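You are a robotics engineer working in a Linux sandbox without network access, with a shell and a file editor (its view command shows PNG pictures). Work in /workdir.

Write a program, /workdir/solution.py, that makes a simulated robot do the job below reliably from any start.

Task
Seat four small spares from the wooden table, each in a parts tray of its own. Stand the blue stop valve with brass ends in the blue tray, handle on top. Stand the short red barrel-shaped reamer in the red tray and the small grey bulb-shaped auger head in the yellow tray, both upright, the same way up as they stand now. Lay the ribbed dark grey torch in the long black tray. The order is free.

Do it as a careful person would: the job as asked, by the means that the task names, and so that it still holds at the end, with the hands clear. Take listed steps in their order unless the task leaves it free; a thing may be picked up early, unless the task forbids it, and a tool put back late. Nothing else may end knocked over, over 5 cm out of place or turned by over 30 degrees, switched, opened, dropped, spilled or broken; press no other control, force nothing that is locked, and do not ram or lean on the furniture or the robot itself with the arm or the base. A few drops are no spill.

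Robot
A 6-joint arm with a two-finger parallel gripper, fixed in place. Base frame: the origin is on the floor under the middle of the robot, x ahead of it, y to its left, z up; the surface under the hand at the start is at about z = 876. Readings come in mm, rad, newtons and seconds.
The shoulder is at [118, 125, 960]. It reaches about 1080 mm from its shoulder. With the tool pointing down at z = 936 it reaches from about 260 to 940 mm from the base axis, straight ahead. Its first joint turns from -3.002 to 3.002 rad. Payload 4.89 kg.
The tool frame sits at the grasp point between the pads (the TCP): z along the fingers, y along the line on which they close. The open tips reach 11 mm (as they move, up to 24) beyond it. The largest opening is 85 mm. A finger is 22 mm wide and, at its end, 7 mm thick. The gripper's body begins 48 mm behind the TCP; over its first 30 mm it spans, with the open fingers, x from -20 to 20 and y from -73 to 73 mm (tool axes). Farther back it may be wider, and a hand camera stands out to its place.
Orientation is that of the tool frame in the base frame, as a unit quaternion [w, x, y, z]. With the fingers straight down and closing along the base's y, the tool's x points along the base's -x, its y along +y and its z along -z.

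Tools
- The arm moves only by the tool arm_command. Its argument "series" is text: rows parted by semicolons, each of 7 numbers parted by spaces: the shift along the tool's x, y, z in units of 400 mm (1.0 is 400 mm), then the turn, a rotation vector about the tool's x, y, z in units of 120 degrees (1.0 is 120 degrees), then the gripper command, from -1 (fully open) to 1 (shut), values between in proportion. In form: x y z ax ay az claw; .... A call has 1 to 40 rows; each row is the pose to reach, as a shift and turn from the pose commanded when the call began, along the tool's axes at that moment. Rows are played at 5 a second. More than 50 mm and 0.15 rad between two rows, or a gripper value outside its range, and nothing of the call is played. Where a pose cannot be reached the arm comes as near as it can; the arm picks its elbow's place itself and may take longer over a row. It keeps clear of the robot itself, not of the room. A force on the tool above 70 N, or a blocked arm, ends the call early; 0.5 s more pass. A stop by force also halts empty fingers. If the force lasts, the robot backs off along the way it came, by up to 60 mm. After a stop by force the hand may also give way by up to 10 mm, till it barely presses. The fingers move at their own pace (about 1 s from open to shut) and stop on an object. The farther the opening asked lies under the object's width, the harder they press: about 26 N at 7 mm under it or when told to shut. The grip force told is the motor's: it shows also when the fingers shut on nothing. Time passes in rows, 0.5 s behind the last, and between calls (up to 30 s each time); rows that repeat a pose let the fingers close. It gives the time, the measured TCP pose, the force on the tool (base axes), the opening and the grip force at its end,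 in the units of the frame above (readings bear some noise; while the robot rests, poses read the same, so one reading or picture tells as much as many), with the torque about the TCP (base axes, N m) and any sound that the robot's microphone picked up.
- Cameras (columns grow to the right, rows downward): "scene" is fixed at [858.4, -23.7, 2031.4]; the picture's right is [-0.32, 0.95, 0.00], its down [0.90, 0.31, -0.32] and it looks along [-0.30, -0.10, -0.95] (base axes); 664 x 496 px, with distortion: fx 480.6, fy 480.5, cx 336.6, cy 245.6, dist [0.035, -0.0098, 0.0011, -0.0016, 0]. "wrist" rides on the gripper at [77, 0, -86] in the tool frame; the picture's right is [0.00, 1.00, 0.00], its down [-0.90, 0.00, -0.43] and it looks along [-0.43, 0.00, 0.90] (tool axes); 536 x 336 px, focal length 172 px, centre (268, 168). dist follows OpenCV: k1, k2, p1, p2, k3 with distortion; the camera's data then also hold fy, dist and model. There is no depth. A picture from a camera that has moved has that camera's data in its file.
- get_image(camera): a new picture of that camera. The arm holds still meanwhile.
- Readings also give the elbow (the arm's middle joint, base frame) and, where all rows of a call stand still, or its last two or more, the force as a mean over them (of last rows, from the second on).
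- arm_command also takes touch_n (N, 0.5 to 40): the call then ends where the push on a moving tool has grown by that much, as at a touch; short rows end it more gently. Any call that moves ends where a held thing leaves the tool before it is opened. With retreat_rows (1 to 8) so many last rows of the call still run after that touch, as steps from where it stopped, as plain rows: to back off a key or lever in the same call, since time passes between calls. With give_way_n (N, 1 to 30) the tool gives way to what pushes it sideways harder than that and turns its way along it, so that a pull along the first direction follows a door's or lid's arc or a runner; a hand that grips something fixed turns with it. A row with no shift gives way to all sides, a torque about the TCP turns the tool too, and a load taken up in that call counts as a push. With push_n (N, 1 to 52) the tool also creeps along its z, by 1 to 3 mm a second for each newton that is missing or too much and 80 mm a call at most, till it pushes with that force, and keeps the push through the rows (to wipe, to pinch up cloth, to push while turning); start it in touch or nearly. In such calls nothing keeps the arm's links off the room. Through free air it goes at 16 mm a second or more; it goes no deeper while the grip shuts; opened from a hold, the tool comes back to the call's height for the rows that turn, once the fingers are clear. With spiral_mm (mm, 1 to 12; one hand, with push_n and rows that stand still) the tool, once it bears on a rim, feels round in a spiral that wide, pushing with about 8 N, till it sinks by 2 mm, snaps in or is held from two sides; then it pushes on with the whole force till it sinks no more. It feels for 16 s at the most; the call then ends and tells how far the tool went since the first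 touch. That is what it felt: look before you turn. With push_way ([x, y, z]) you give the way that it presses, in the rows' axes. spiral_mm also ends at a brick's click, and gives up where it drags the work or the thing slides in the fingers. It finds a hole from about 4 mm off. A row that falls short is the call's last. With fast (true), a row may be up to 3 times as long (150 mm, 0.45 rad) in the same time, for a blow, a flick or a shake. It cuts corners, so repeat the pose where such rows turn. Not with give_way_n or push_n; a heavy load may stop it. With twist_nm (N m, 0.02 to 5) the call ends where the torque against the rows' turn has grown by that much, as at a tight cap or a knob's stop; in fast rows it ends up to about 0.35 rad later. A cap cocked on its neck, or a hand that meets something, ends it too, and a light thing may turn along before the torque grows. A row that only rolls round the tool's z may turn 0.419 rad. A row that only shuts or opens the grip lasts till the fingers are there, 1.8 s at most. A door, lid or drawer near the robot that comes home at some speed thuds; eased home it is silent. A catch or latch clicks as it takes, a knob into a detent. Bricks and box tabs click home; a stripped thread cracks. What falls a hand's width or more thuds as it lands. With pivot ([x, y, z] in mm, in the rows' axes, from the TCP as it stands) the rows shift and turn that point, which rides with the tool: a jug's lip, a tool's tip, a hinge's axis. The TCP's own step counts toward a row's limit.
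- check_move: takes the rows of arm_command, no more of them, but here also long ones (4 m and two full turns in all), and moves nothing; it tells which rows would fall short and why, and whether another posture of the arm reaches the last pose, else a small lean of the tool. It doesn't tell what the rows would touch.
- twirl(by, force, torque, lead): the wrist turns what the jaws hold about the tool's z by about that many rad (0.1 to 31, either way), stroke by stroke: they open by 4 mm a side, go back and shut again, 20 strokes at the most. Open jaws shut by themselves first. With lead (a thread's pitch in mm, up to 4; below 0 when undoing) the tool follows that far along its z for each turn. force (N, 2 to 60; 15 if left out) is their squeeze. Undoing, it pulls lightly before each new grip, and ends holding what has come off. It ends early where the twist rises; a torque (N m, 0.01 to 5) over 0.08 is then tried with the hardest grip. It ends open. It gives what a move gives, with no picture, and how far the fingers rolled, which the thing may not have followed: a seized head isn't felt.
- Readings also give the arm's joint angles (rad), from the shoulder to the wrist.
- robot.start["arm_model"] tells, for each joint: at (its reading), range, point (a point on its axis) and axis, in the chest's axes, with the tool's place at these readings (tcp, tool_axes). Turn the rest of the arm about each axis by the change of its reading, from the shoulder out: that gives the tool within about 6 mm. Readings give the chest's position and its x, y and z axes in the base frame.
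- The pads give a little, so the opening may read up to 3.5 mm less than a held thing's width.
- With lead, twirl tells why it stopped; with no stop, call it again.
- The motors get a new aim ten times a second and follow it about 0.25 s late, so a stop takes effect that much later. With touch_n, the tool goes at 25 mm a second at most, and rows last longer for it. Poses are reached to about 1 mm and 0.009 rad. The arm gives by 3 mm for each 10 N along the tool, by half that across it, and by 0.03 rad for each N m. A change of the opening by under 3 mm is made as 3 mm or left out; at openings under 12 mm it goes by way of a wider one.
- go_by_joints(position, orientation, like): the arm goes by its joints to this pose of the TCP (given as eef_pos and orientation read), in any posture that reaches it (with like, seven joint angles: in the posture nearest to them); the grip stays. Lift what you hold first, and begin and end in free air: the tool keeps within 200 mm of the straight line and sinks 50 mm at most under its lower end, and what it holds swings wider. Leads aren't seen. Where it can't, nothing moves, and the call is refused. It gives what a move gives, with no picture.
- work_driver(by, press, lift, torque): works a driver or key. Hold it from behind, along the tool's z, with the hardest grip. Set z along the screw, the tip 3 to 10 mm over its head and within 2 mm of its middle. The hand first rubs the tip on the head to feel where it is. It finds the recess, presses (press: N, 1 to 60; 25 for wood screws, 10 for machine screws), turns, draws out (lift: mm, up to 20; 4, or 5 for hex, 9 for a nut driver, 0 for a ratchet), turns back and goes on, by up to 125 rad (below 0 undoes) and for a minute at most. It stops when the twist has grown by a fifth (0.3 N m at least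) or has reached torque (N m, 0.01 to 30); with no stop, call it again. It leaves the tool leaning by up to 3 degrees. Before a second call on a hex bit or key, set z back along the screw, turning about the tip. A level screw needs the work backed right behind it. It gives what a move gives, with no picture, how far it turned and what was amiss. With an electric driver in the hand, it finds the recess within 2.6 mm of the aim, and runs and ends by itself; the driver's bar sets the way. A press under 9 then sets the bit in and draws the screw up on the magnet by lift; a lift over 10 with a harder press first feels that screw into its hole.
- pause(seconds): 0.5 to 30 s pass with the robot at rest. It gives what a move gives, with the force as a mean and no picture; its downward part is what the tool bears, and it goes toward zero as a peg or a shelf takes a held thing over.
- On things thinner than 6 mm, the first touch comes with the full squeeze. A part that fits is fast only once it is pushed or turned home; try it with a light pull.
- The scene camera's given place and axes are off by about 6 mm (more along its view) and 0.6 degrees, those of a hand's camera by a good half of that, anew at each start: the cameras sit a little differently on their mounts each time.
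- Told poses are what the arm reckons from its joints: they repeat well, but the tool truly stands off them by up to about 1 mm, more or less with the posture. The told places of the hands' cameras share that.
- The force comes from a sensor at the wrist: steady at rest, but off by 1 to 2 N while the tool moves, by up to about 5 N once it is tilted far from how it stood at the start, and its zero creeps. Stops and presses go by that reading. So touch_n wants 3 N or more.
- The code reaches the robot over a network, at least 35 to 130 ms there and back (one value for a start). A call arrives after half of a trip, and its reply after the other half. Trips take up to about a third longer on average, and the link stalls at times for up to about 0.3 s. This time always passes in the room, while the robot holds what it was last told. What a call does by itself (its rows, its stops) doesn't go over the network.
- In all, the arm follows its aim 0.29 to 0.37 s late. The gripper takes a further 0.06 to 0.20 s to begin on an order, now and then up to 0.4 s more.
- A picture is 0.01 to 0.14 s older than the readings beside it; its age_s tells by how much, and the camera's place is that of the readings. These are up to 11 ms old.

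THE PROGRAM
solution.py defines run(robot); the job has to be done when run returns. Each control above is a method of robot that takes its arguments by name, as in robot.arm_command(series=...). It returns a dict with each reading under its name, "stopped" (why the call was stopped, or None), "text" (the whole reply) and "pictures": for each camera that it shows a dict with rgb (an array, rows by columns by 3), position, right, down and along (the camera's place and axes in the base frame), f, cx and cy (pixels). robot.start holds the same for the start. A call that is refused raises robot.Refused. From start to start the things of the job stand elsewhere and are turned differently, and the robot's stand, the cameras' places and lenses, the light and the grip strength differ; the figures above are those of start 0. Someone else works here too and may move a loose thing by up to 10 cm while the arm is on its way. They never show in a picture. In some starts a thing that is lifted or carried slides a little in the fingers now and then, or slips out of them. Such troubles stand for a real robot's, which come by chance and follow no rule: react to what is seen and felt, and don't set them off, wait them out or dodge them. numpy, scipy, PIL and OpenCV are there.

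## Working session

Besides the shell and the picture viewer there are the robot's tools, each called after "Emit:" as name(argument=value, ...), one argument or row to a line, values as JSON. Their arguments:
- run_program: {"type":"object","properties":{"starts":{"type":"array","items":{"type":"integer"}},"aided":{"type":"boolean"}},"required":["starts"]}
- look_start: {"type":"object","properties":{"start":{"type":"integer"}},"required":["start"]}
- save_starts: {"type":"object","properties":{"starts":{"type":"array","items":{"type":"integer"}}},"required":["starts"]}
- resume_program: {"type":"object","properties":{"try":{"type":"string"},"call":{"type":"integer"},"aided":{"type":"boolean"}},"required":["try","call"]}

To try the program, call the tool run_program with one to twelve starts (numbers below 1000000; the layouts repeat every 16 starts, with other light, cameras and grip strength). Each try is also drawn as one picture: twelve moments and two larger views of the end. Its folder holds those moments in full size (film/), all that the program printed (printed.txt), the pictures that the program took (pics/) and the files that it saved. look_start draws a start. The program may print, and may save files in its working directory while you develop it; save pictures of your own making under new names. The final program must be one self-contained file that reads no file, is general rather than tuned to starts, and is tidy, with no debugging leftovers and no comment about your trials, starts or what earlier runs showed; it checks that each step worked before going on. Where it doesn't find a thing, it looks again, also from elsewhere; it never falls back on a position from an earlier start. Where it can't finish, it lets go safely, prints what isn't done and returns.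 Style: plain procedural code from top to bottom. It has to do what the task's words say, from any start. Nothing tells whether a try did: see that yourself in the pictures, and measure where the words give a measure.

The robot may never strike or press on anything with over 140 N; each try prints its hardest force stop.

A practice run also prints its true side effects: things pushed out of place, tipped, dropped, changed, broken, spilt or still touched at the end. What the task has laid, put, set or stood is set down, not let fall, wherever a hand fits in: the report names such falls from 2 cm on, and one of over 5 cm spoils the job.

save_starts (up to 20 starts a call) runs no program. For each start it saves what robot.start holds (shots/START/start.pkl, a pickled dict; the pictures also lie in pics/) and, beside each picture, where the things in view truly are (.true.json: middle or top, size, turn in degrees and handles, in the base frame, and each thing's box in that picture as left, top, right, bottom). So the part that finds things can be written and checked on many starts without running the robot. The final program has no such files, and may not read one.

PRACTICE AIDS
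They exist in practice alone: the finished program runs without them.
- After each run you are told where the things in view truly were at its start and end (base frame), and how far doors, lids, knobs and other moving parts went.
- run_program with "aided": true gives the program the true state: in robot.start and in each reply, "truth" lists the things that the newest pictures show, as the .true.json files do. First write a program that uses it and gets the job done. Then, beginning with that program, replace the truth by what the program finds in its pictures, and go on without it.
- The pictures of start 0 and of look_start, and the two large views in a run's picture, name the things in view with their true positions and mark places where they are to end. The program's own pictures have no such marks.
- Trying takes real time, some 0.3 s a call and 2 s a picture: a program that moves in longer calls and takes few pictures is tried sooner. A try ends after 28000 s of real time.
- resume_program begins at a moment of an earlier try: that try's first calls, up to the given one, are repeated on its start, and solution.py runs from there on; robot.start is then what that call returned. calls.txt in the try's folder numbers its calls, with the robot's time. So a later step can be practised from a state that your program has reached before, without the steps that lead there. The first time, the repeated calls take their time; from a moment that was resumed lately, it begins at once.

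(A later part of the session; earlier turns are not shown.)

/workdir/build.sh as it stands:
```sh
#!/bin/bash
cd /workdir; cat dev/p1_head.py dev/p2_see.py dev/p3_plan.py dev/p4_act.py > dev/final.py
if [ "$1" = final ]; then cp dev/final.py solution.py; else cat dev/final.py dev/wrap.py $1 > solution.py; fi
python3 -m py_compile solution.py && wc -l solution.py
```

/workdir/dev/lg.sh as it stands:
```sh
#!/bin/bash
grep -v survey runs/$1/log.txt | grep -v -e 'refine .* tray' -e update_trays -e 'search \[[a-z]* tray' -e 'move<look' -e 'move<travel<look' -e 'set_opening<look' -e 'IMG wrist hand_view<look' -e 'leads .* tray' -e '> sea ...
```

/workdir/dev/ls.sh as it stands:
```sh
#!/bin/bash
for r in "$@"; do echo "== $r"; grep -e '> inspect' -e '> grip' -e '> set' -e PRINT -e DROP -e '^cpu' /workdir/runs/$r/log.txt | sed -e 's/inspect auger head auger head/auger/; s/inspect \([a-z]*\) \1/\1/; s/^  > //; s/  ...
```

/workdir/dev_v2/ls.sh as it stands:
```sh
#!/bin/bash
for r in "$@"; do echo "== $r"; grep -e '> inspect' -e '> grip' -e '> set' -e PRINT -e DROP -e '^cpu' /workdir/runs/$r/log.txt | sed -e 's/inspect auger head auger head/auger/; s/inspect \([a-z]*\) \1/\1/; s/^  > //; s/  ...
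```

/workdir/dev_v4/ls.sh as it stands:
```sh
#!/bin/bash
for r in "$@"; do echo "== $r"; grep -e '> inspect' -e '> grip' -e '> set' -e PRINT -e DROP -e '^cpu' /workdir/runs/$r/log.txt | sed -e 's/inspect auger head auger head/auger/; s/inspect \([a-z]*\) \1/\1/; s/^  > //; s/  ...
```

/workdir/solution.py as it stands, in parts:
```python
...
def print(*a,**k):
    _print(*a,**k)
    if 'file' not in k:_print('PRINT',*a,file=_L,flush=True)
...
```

```bash
cd /workdir && dev/ls.sh 021_start100 021_start106 021_start102 021_start103
```

```text
== 021_start100
auger s0 0.64 at [578 -43 902 ] yaw 0 err [-1 -2 ] z910 t0
grip [579 -43 903] [-174 10 0 ] space 24 open 59 r True
set [637 -373 907] [-183 10 0 ] space 18 state 0 True
auger s0 0.68 at [636 -375 906 ] yaw 0 err [-2 -1] z914 t0
valve s0 0.53 at [889 62 898 ] yaw 23 err [-2 -2] z908 t0
grip [889 62 939 ] [-156 0 0 ] space 24 open 48 r True
PRINT valve: it is no longer where it was seen
valve s2 0.73 at [903 -30 897] yaw 209 err [2 -10] z897 t98
valve s2 0.72 at [904 -30 897] yaw 209 err [3 -10] z897 t98
grip [870 30 901] [-61 40 0 ] space 6 open 59 r True
set [396 -119 971] [-39 -57 0 ] space 13 state 0 False
valve s0 0.49 at [384 -109 902 ] yaw 50 err [1 -1] z912 t0
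reamer s0 0.87 at [880 172 901] yaw 0 err [1 -3] z901 t0
grip [880 172 902] [-88 0 0 ] space 24 open 70 r True
set [428 97 906] [-49 -0 0 ] space 18 state 0 True
reamer s0 0.80 at [428 98 905] yaw 0 err [3 -2] z905 t0
torch s0 0.77 at [710 -590 895] yaw 230 err [-2 -2] z895 t4
grip [707 -593 901] [-129 0 0 ] space 24 open 52 r True
set [431 -455 938] [-126 -0 -0 ] space 24 state 0 True
torch s0 0.58 at [435 -452 931] yaw 233 err [-0 -3] z931 t4
auger s0 0.66 at [638 -377 906 ] yaw 0 err [-0 -3] z914 t0
valve s0 0.60 at [381 -110 902 ] yaw 49 err [-1 -2] z912 t0
reamer s0 0.77 at [426 97 905] yaw 0 err [1 -3] z905 t0
torch s0 0.61 at [436 -453 931] yaw 233 err [0 -4] z931 t4
PRINT All four parts are seated.
cpu 149.798839662 mem 270
== 021_start106
auger s0 0.65 at [701 -94 902 ] yaw 0 err [0 2] z910 t0
grip [701 -94 901] [-157 0 0 ] space 24 open 59 r True
set [659 -377 906] [-137 -0 0 ] space 18 state 0 True
auger s0 0.67 at [658 -374 906 ] yaw 0 err [0 4] z914 t0
valve s0 0.63 at [886 -89 898 ] yaw 109 err [0 3] z908 t0
grip [886 -89 939 ] [-71 0 0] space 24 open 48 r True
PRINT valve: it slipped out of the fingers
valve s2 0.77 at [703 -87 897] yaw 109 err [-12 -0] z897 t96
grip [692 -55 901] [-71 0 0] space 24 open 64 r False
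set [638 -16 901 ] [-79 -0 0 ] space 24 state 2 True
valve s2 0.72 at [644 -51 897] yaw 102 err [-12 1] z897 t90
grip [711 -36 901] [-167 35 0 ] space 12 open 70 r True
set [446 -115 970] [-144 -62 -0 ] space 8 state 0 False
valve s0 0.53 at [456 -104 902 ] yaw 123 err [0 3] z912 t0
reamer s0 0.86 at [863 57 901] yaw 0 err [0 3] z901 t0
grip [863 57 902] [-6 0 0 ] space 24 open 70 r True
PRINT reamer: it slipped out of the fingers
reamer s0 0.96 at [556 83 901] yaw 0 err [-4 0] z901 t0
grip [556 83 904] [-11 -15 0 ] space 18 open 70 r True
set [415 107 908] [-8 -15 0 ] space 20 state 0 True
reamer s0 0.81 at [416 106 905] yaw 0 err [-3 0] z905 t0
torch s0 0.80 at [712 -589 895] yaw 230 err [-0 -1] z895 t4
grip [710 -592 902] [50 -5 0 ] space 24 open 52 r True
set [425 -454 938] [53 -5 0 ] space 24 state 0 True
torch s0 0.59 at [428 -453 931] yaw 233 err [-0 -2] z931 t4
auger s0 0.70 at [657 -380 906 ] yaw 0 err [-1 -1] z914 t0
valve s0 0.63 at [456 -108 902 ] yaw 125 err [0 -0] z912 t0
reamer s0 0.81 at [419 104 905] yaw 0 err [-0 -1] z905 t0
torch s0 0.62 at [427 -453 931] yaw 233 err [-1 -2] z931 t4
PRINT All four parts are seated.
cpu 172.287420442 mem 278
== 021_start102
auger s0 0.59 at [581 -134 902 ] yaw 0 err [-0 0] z910 t0
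grip [582 -134 903] [37 -10 0] space 18 open 59 r True
PRINT auger: it slipped out of the fingers
auger s1 0.50 at [701 -223 894] yaw 325 err [-8 3] z892 t108
auger s1 0.52 at [702 -223 894] yaw 327 err [-7 3] z892 t108
grip [710 -223 900] [57 -30 -4 ] space 9 open 85 r False
set [641 -146 901 ] [136 -30 -0 ] space 22 state 1 True
auger s1 0.61 at [625 -132 894] yaw 22 err [-7 -2] z892 t108
grip [630 -130 902 ] [-158 45 0] space 11 open 59 r True
PRINT auger: it is no longer where it was seen
auger s1 0.63 at [625 -130 894] yaw 23 err [-7 -0] z892 t108
grip [629 -128 902 ] [-156 45 0 ] space 12 open 59 r True
PRINT auger: it slipped out of the fingers
auger s1 0.57 at [571 -173 894] yaw 226 err [3 7] z892 t108
  x2
grip [577 -167 907] [-133 30 0 ] space 18 open 59 r False
PRINT auger: it slipped out of the fingers
auger s1 0.56 at [561 -168 894] yaw 239 err [2 8] z892 t108
grip [558 -176 897] [-31 -20 0 ] space 3 open 85 r False
set [642 -149 898] [-193 -20 -0 ] space 24 state 1 True
auger s1 0.58 at [639 -154 894] yaw 75 err [-2 -6] z892 t107
grip [640 -150 902 ] [-105 45 0] space 16 open 59 r True
PRINT auger: it slipped out of the fingers
auger s0 0.65 at [611 -229 902 ] yaw 0 err [-1 2] z910 t0
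auger s0 0.66 at [611 -230 902 ] yaw 0 err [-1 1] z910 t0
grip [611 -229 904 ] [-90 15 0 ] space 18 open 59 r True
PRINT auger: it is no longer where it was seen
auger s0 0.66 at [611 -230 902 ] yaw 0 err [-1 1] z910 t0
grip [611 -228 904] [-90 20 0 ] space 18 open 59 r True
set [656 -408 907] [-123 20 0 ] space 18 state 0 True
auger s0 0.61 at [653 -409 906 ] yaw 0 err [-1 1] z914 t0
valve s0 0.58 at [885 -17 898 ] yaw 53 err [-1 1] z908 t0
grip [885 -17 939 ] [-127 0 0] space 24 open 48 r True
PRINT valve: it slipped out of the fingers
valve s2 0.76 at [920 -69 897] yaw 57 err [-9 7] z897 t93
valve s2 0.74 at [919 -69 897] yaw 57 err [-10 7] z897 t93
grip [938 -40 901] [-122 0 0 ] space 12 open 64 r False
set [617 -30 901] [-34 0 0 ] space 18 state 2 True
valve s2 0.79 at [645 -47 897] yaw 146 err [-8 -8] z897 t98
grip [683 10 901] [-124 35 0] space 23 open 70 r True
set [439 -98 969] [-129 -62 0 ] space 9 state 0 False
valve s0 0.66 at [445 -85 902 ] yaw 139 err [-0 2] z912 t0
reamer s0 0.82 at [871 90 901] yaw 0 err [-0 1] z901 t0
grip [871 90 902] [-164 0 0 ] space 18 open 70 r True
set [408 110 906] [-139 -0 0 ] space 18 state 0 True
reamer s0 0.75 at [406 112 905] yaw 0 err [-1 1] z905 t0
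torch s0 0.71 at [712 -586 895] yaw 230 err [-0 1] z895 t4
grip [709 -589 901] [-129 0 0 ] space 24 open 52 r True
set [424 -454 938] [-126 -0 -0 ] space 24 state 0 False
torch s0 0.59 at [424 -450 931] yaw 233 err [-2 1] z931 t4
auger s0 0.64 at [653 -409 906 ] yaw 0 err [-1 1] z914 t0
valve s0 0.66 at [443 -87 902 ] yaw 140 err [-2 0] z912 t0
reamer s0 0.65 at [406 111 905] yaw 0 err [-1 0] z905 t0
torch s0 0.57 at [423 -450 931] yaw 233 err [-3 1] z931 t4
PRINT All four parts are seated.
cpu 232.581220511 mem 286
== 021_start103
auger s0 0.62 at [668 -108 902 ] yaw 0 err [-0 0] z910 t0
grip [668 -108 901] [-159 0 0 ] space 24 open 59 r True
set [658 -329 906] [-134 -0 0 ] space 18 state 0 True
auger s0 0.63 at [658 -329 906 ] yaw 0 err [-0 0] z914 t0
valve s0 0.56 at [915 50 898 ] yaw 98 err [-1 0] z908 t0
grip [915 50 939 ] [-82 0 0] space 24 open 48 r True
set [418 -77 944] [-77 -0 0 ] space 24 state 0 True
valve s0 0.55 at [421 -77 902 ] yaw 104 err [3 0] z912 t0
reamer s0 0.92 at [910 164 901] yaw 0 err [-0 -0] z901 t0
grip [910 164 902] [-109 0 0 ] space 24 open 70 r True
PRINT reamer: it slipped out of the fingers
reamer s0 1.02 at [908 158 901] yaw 0 err [0 -0] z901 t0
grip [908 158 902] [-110 0 0 ] space 24 open 70 r True
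set [418 148 906] [-132 -0 0 ] space 18 state 0 True
reamer s0 0.80 at [419 148 905] yaw 0 err [-0 -0] z905 t0
torch s0 0.81 at [711 -537 895] yaw 230 err [-1 0] z895 t4
grip [708 -540 901] [-129 0 0 ] space 24 open 52 r True
set [431 -401 938] [-123 -0 -0 ] space 24 state 0 True
torch s0 0.57 at [432 -397 931] yaw 237 err [-0 -1] z931 t4
auger s0 0.64 at [658 -329 906 ] yaw 0 err [-0 0] z914 t0
valve s0 0.58 at [419 -77 902 ] yaw 104 err [1 0] z912 t0
reamer s0 0.79 at [419 149 905] yaw 0 err [-0 0] z905 t0
torch s0 0.59 at [432 -396 931] yaw 237 err [-0 -0] z931 t4
PRINT All four parts are seated.
cpu 135.707150915 mem 282
```

```bash
cd /workdir && grep -n -B14 -A6 "valve: it is no longer" runs/021_start100/log.txt | cut -c1-210; for r in 100 106 102 103; do echo == $r; grep -A4 "> set" runs/021_start$r/log.txt | grep -e "> set" -e feel_down | sed 's/arm feel_down<set_down[^ ]*//; s/mean force.*//' | cut -c1-110; done
```

```text
63-  > trays [yellow tray s0 0.71 at [ 665.1 -372.   876. ] yaw -0 err [-4.9 -2. ]]
64-  > search [auger head s0 0.58 at [ 636.9 -375.3  906. ] yaw 0 err [-2.1 -1.3] z914 t0 | auger head s0 0.56 at [ 636.9 -375.3  906. ] yaw 0 err [-2.1 -1.3] z914 t0 | auger head s1 0.27 at [ 476.9 -337.2  930
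65-  > inspect auger head auger head s0 0.68 at [ 636.9 -375.3  906. ] yaw 0 err [-2.1 -1.3] z914 t0
66-47 arm move<travel<look<close_views t113.8 [838.1, 31.0, 1039.2] w 85.2 g 0.1 F [-0.6, -0.3, -1.0] 
67-48 IMG wrist hand_view<look<close_views<inspect valve:[892.0, 65.0, 908.0] y-155 t0 reamer:[879.0, 176.0, 901.0] y-151 t0
68-49 arm move<look<close_views<inspect t115.4 [825.7, 70.2, 1038.1] w 85.2 g 0.0 F [-0.1, -0.6, -0.6] 
69-50 IMG wrist hand_view<look<close_views<inspect valve:[892.0, 65.0, 908.0] y-155 t0 reamer:[879.0, 176.0, 901.0] y-151 t0
70-  > trays []
71-  > search [valve s0 0.53 at [889.8  62.9 898. ] yaw 23 err [-2.2 -2.1] z908 t0 | valve s1 0.42 at [890.3  61.9 898. ] yaw 23 err [-1.7 -3.1] z908 t0 | valve s1 0.42 at [890.3  61.9 898. ] yaw 206 err [-1.7 
72-  > inspect valve valve s0 0.53 at [889.8  62.9 898. ] yaw 23 err [-2.2 -2.1] z908 t0
73-  > grip pose [889.8  62.9 939. ] [-156.7    0.     0. ] space 24.0 lift 67 open 48.0 rights True
74-51 arm move<travel<hover<pick_up t124.3 [889.4, 63.0, 1005.4] w 48.4 g 0.2 F [-0.9, 0.3, 0.0] 
75-52 IMG wrist hand_view<pick_up<pick_up<seat valve:[902.0, -20.0, 900.0] y-152 t97 reamer:[879.0, 176.0, 901.0] y-151 t0
76-  > refine valve s0 0.05 at [884.8  59.4 898. ] yaw 22 err [-17.2  79.4] z900 t97
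77:PRINT valve: it is no longer where it was seen
78-53 arm back_off<seat t126.8 [889.9, 63.1, 1065.6] w 48.4 g 0.0 F [-0.7, -0.1, -0.5] 
79-54 arm move<travel<look<close_views t128.7 [825.2, 63.3, 1038.1] w 48.4 g 0.2 F [-0.1, 0.0, 0.0] 
80-55 arm set_opening<look<close_views<inspect t130.3 [825.2, 63.3, 1038.4] w 85.2 g 0.1 F [-0.1, 0.1, 0.1]  mean force: [-0.16, -0.07, -0.03]
81-56 IMG wrist hand_view<look<close_views<inspect valve:[901.0, -20.0, 897.0] y-151 t98 reamer:[879.0, 176.0, 901.0] y-151 t0
82-57 arm move<look<close_views<inspect t131.9 [839.5, 21.9, 1037.6] w 85.2 g 0.1 F [-0.6, 0.1, -0.6] 
83-58 IMG wrist hand_view<look<close_views<inspect valve:[901.0, -20.0, 897.0] y-151 t98 reamer:[879.0, 176.0, 901.0] y-151 t0
== 100
  > set pose [ 637.5 -373.7  907.8] [-183.5   10.     0. ] space 18.0 lift 88 state 0 True
39  t96.9 [637.9, -373.7, 908.0] w 39.2 g 25.4 F [0.4, 0.1, 0.1] stopped in row 27: the force on the tool chan
  > set pose [ 396.7 -119.9  971.3] [-39.5 -57.    0. ] space 13.1 lift 112 state 0 False
70  t177.7 [396.3, -120.1, 1031.6] w 50.0 g 25.3 F [-1.2, 1.5, -1.7] 
71  t183.5 [396.5, -118.8, 972.9] w 50.0 g 25.0 F [-1.4, 1.4, -0.4] stopped in row 26: the force on the tool c
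  > set pose [428.4  97.8 906.5] [-49.7  -0.    0. ] space 18.0 lift 70 state 0 True
91  t246.3 [428.4, 98.1, 906.4] w 51.2 g 25.9 F [-0.3, 0.6, 1.3] stopped in row 27: the force on the tool chan
  > set pose [ 431.6 -455.3  938.4] [-126.3   -0.    -0. ] space 24.0 lift 63 state 0 True
111  t296.3 [432.0, -455.8, 938.0] w 31.2 g 25.6 F [0.0, 0.2, 0.7] stopped in row 28: the force on the tool ch
== 106
  > set pose [ 659.7 -377.2  906.6] [-137.9   -0.     0. ] space 18.0 lift 88 state 0 True
39  t95.7 [659.6, -377.1, 906.3] w 40.0 g 43.3 F [0.9, -1.6, 0.3] stopped in row 27: the force on the tool cha
  > set pose [638.8 -16.8 901. ] [-79.4  -0.    0. ] space 24.0 lift 64 state 2 True
70  t180.0 [638.7, -17.1, 900.7] w 43.1 g 38.7 F [-0.4, -0.3, -1.8] stopped in row 26: the force on the tool c
  > set pose [ 446.5 -115.9  970.5] [-144.2  -62.    -0. ] space 8.6 lift 112 state 0 False
90  t237.8 [446.8, -115.7, 1030.7] w 50.4 g 41.8 F [-0.2, -2.3, 1.0] 
91  t243.5 [446.7, -116.4, 972.8] w 50.4 g 42.3 F [-0.8, -2.2, 0.7] stopped in row 26: the force on the tool c
  > set pose [415.6 107.1 908.6] [ -8.6 -15.    0. ] space 20.8 lift 70 state 0 True
124  t334.6 [415.2, 106.7, 908.4] w 52.9 g 41.1 F [1.1, -1.8, 0.4] stopped in row 27: the force on the tool ch
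  > set pose [ 425.4 -454.9  938.6] [53.2 -5.   0. ] space 24.0 lift 63 state 0 True
144  t386.1 [425.5, -455.3, 941.1] w 31.1 g 43.0 F [0.4, -1.2, 0.2] stopped in row 27: the force on the tool c
== 102
  > set pose [ 641.7 -146.9  901. ] [136.9 -30.   -0. ] space 22.1 lift 60 state 1 True
54  t134.5 [642.3, -147.0, 903.1] w 71.3 g 24.8 F [-0.5, 0.1, -0.2] stopped in row 27: the force on the tool c
  > set pose [ 642.9 -149.5  898.1] [-193.1  -20.    -0. ] space 24.0 lift 60 state 1 True
107  t268.9 [643.2, -149.5, 898.1] w 70.4 g 23.7 F [-0.5, 0.4, 0.1] stopped in row 26: the force on the tool c
  > set pose [ 656.6 -408.3  907.9] [-123.2   20.     0. ] space 18.0 lift 88 state 0 True
147  t358.2 [656.4, -409.2, 908.0] w 39.1 g 25.0 F [0.5, -0.1, 0.4] stopped in row 27: the force on the tool c
  > set pose [617.  -30.8 901.4] [-34.4   0.    0. ] space 18.0 lift 64 state 2 True
182  t455.9 [617.3, -31.1, 903.0] w 42.3 g 24.3 F [-0.3, 0.7, -1.2] stopped in row 27: the force on the tool c
  > set pose [439.  -98.1 969.9] [-129.1  -62.     0. ] space 9.0 lift 112 state 0 False
197  t501.0 [440.2, -98.0, 1029.6] w 50.4 g 24.7 F [-1.3, 0.2, -2.2] 
198  t506.9 [439.3, -98.3, 970.8] w 50.4 g 24.6 F [-1.4, -0.2, -1.1] stopped in row 27: the force on the tool 
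  > set pose [408.6 110.9 906.7] [-139.4   -0.     0. ] space 18.0 lift 70 state 0 True
218  t572.4 [408.1, 110.7, 906.7] w 52.0 g 24.5 F [-0.4, 0.8, 1.5] stopped in row 27: the force on the tool ch
  > set pose [ 424.1 -454.8  938.3] [-126.8   -0.    -0. ] space 24.0 lift 63 state 0 False
237  t621.8 [424.5, -455.0, 998.5] w 31.3 g 24.6 F [-0.2, 0.5, -0.6] 
238  t627.9 [424.8, -454.8, 938.4] w 31.3 g 25.0 F [-0.1, 0.9, 1.0] stopped in row 27: the force on the tool c
== 103
  > set pose [ 658.3 -329.4  906.3] [-134.8   -0.     0. ] space 18.0 lift 88 state 0 True
39  t91.3 [658.8, -329.7, 915.3] w 38.8 g 37.2 F [0.0, -0.1, 0.3] stopped in row 24: the force on the tool cha
40  t92.7 [658.8, -329.7, 915.3] w 38.8 g 38.2 F [0.2, -0.2, 0.1] stopped in row 4: the force on the tool chan
  > set pose [418.3 -77.3 944.1] [-77.2  -0.    0. ] space 24.0 lift 112 state 0 True
60  t142.3 [418.4, -77.1, 950.6] w 29.3 g 38.1 F [0.6, -0.2, 0.6] stopped in row 24: the force on the tool cha
  > set pose [418.8 148.3 906.2] [-132.5   -0.     0. ] space 18.0 lift 70 state 0 True
92  t224.1 [419.3, 148.5, 906.3] w 51.3 g 37.3 F [0.4, -0.3, 0.6] stopped in row 27: the force on the tool cha
  > set pose [ 431.1 -401.7  938.2] [-123.1   -0.    -0. ] space 24.0 lift 63 state 0 True
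112  t275.1 [430.7, -400.7, 938.3] w 31.2 g 37.5 F [0.1, 0.0, 0.2] stopped in row 27: the force on the tool ch
```

```bash
cd /workdir && ./build.sh final && sed -n '/^def update_trays/,/^def stations_near/p; /^def pick_up/,$p' solution.py && rm -rf dev_v7 && mkdir dev_v7 && cp dev/p?_*.py dev_v7/ && md5sum solution.py
```

```text
1392 solution.py
def update_trays(world, views):
    """Follow the trays that lie under these views; returns the names of those that were seen well."""
    seen = []
    for name in TRAYS:
        old = world.things.get(name)
        if old and beyond_walls(old, views[0].at) < 90:
            others = [fit(old, views, {}, 40, 4, (quarter + np.array([-4, 0, 4])) * DEG) for quarter in (0, 90, 180, 270)]
            new = best_of(refine(old, views, {}), [refine(box, views, {}) for box in others], 0.04)
            if new.score < TRAYS[name].sure:
                needed = TRAYS[name].sure + (0.1 if beyond_walls(old, views[0].at) > 0 else 0)
                new = best_of(new, [box for box in search(name, views, {}, old.at, 160, 2) if box.score > needed], 0.1)
            if new.score > TRAYS[name].sure:
                world.things[name] = new
                seen.append(name)
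            elif beyond_walls(old, views[0].at) < -30:
                old.score = new.score
    return seen


def stations_near(point):
def pick_up(world, part, plan):
    """Come down round the part, close on it and lift it."""
    hover(world, plan)
    seen = refine(part, [without_rims(hand_view(world), world.things)], world.things)
    moved = seen.score < 0.6 * min(part.score, 0.65) or apart(seen.at, part.at) > 9
    if moved and apart(part.at, world.doubted) > 6:
        world.doubted = part.at
        raise Setback("it is no longer where it was seen")
    world.failed.append(plan)
    if feel_down(world, plan.pose, 5, 6) and world.pose[2] - plan.pose[2] > 4:
        raise Setback("the hand touched something on its way down")
    set_opening(world, 0)
    if not -6 < world.reply["width"] - plan.grip.width < (6 if len(world.failed) == 1 else 13):
        set_opening(world, plan.opening)
        raise Setback("the fingers did not close on it")
    world.failed.clear()
    axes = axes_in_hand(part, plan.pose)
    at = (part.at + part.axes @ plan.grip.point - world.pose[:3]) @ world.axes - axes @ plan.grip.point
    world.held = SimpleNamespace(name=part.name, state=part.state, at=at * [1, 0, 1], axes=axes, width=world.reply["width"],
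                                 bumped=False)
    forget(world.heights, world.things.pop(part.name))
    move(world, [world.pose, raised(world.pose, 30)], 15)


def set_down(world, plan, way_is_clear):
    """Lower the part till it bears on the floor, open the fingers and leave upwards."""
    held = world.held
    slow = raised(plan.pose, HANG)
    if world.pose[2] > slow[2] + 5:
        if way_is_clear:
            move(world, [world.pose, slow], 22)
        elif feel_down(world, slow, 5, 5):
            held.bumped = True
            raise Setback("it touched something on its way down")
    touched = feel_down(world, raised(plan.pose, -8), 2.5, 4)
    if touched and world.pose[2] > plan.pose[2] + 8:
        feel_down(world, raised(plan.pose, -8), 1.5, 5)
    let_go(world)
    world.places[held.name] = [plan.part.at]
    world.things[held.name] = plan.part
    move(world, [world.pose, raised(world.pose, plan.lift)], 15)


def let_go(world):
    held, world.held = world.held, None
    world.fallen.discard(held.name)
    set_opening(world, held.width + GRIP_MARGIN)


def deliver(world):
    """Set the held part down in its tray, or on the table if it has to be gripped anew first."""
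    held = world.held
    name = PARTS[held.name].tray
    tray_floor = TABLE + TRAYS[name].floor
    for _ in range(3):
        box, maps = world.things[name], obstacles(world)
        final = PARTS[held.name].rests[held.state].then == 0 and not held.bumped
        plans = plan_set_down(world, maps, tray_spots(box), 0, tray_floor) if final else []
        if not plans:
            break
        within = holder(world.things, world.pose[:3]) == name and not held.state
        travel(world, raised(plans[0].pose, HANG + (0 if within else TABLE + TRAYS[name].height - tray_floor)))
        seen = within or name in update_trays(world, [hand_view(world)])
        if np.linalg.norm(world.things[name].at - box.at) < 12:
            return set_down(world, plans[0], seen and not held.state)
    plan = plan_stopover(world, obstacles(world))
    if not plan:
        raise Setback("there is no place to set it down")
    travel(world, raised(plan.pose, HANG))
    set_down(world, plan, True)


def seat(world, name):
    """Work on the part till a close look shows it seated, or its time is used up. Returns whether it was handled."""
    world.deadline = min(world.reply["time"] + TIME_FOR_A_PART, TIME_FOR_THE_JOB)
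    world.seated.discard(name)
    handled = False
    for _ in range(16):
        try:
            if not world.held:
                part = locate(world, name) if find_tray(world, PARTS[name].tray) else None
                if not part:
                    print(f"{name}: it or its tray was not found")
                    break
                if world.things[PARTS[name].tray].score < 0.3:
                    del world.things[PARTS[name].tray]
                    raise Setback("its tray is no longer where it was seen")
                seated = part.state == 0 and holder(world.things, part.at) == PARTS[name].tray
                maps = obstacles(world, name)
                plan = None if seated and name not in world.fallen else plan_grip(world, maps, part)
                if seated and not (plan and plan.space > 5):
                    world.seated.add(name)
                    break
                drag = plan_drag(world, maps, part) if not plan or plan.space < 3 and world.failed else None
                if not (plan or drag) or out_of_time(world):
                    print(f"{name}: there is no {'time' if plan or drag else 'room for the fingers'} left")
                    break
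                handled = True
                if drag:
                    drag_clear(world, part, drag)
                    continue
                pick_up(world, part, plan)
            deliver(world)
        except (Setback, world.robot.Refused) as trouble:
            print(f"{name}: {trouble}")
            if not world.held:
                back_off(world)
    put_away(world)
    return handled


def put_away(world):
    """If a part is still held, lower it onto whatever is under it and let go there."""
    for _ in range(3):
        if not world.held:
            return
        world.places[world.held.name] = [world.pose[:3]]
        try:
            feel_down(world, raised(world.pose, TABLE + 25 - world.pose[2]), 4, 4)
            let_go(world)
        except (Setback, world.robot.Refused) as trouble:
            print(f"while letting go: {trouble}")
        if not world.held:
            back_off(world)


def run(robot):
    world = SimpleNamespace(robot=robot, arm=arm_sizes(robot.start), mount=np.zeros(3), opening=FULL_OPENING, held=None,
                            heights=np.full(MAP_SHAPE, BARE, np.float32), things={}, places={}, met=set(), fallen=set(),
                            seated=set(), doubted=np.zeros(3), failed=[], deadline=TIME_FOR_THE_JOB)
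    take_reading(world, robot.start)
    take_stock(world)

    # Go round till a round finds nothing left to move, so that all four are seen in place at the end.
    for _ in range(4):
        if not any([seat(world, name) for name in PARTS if world.reply["time"] < TIME_FOR_THE_JOB]):
            break
    back_off(world)
    open_items = [name for name in PARTS if name not in world.seated]
    print("Not done: " + ", ".join(open_items) if open_items else "All four parts are seated.")
fad0ab3bc5d3e69ab4144ea98813ee1c  solution.py
```

```bash
cd /workdir && md5sum solution.py && wc -l solution.py && python3 -c "import ast;ast.parse(open('solution.py').read());print('ok')"
```

```text
fad0ab3bc5d3e69ab4144ea98813ee1c  solution.py
1392 solution.py
ok
```

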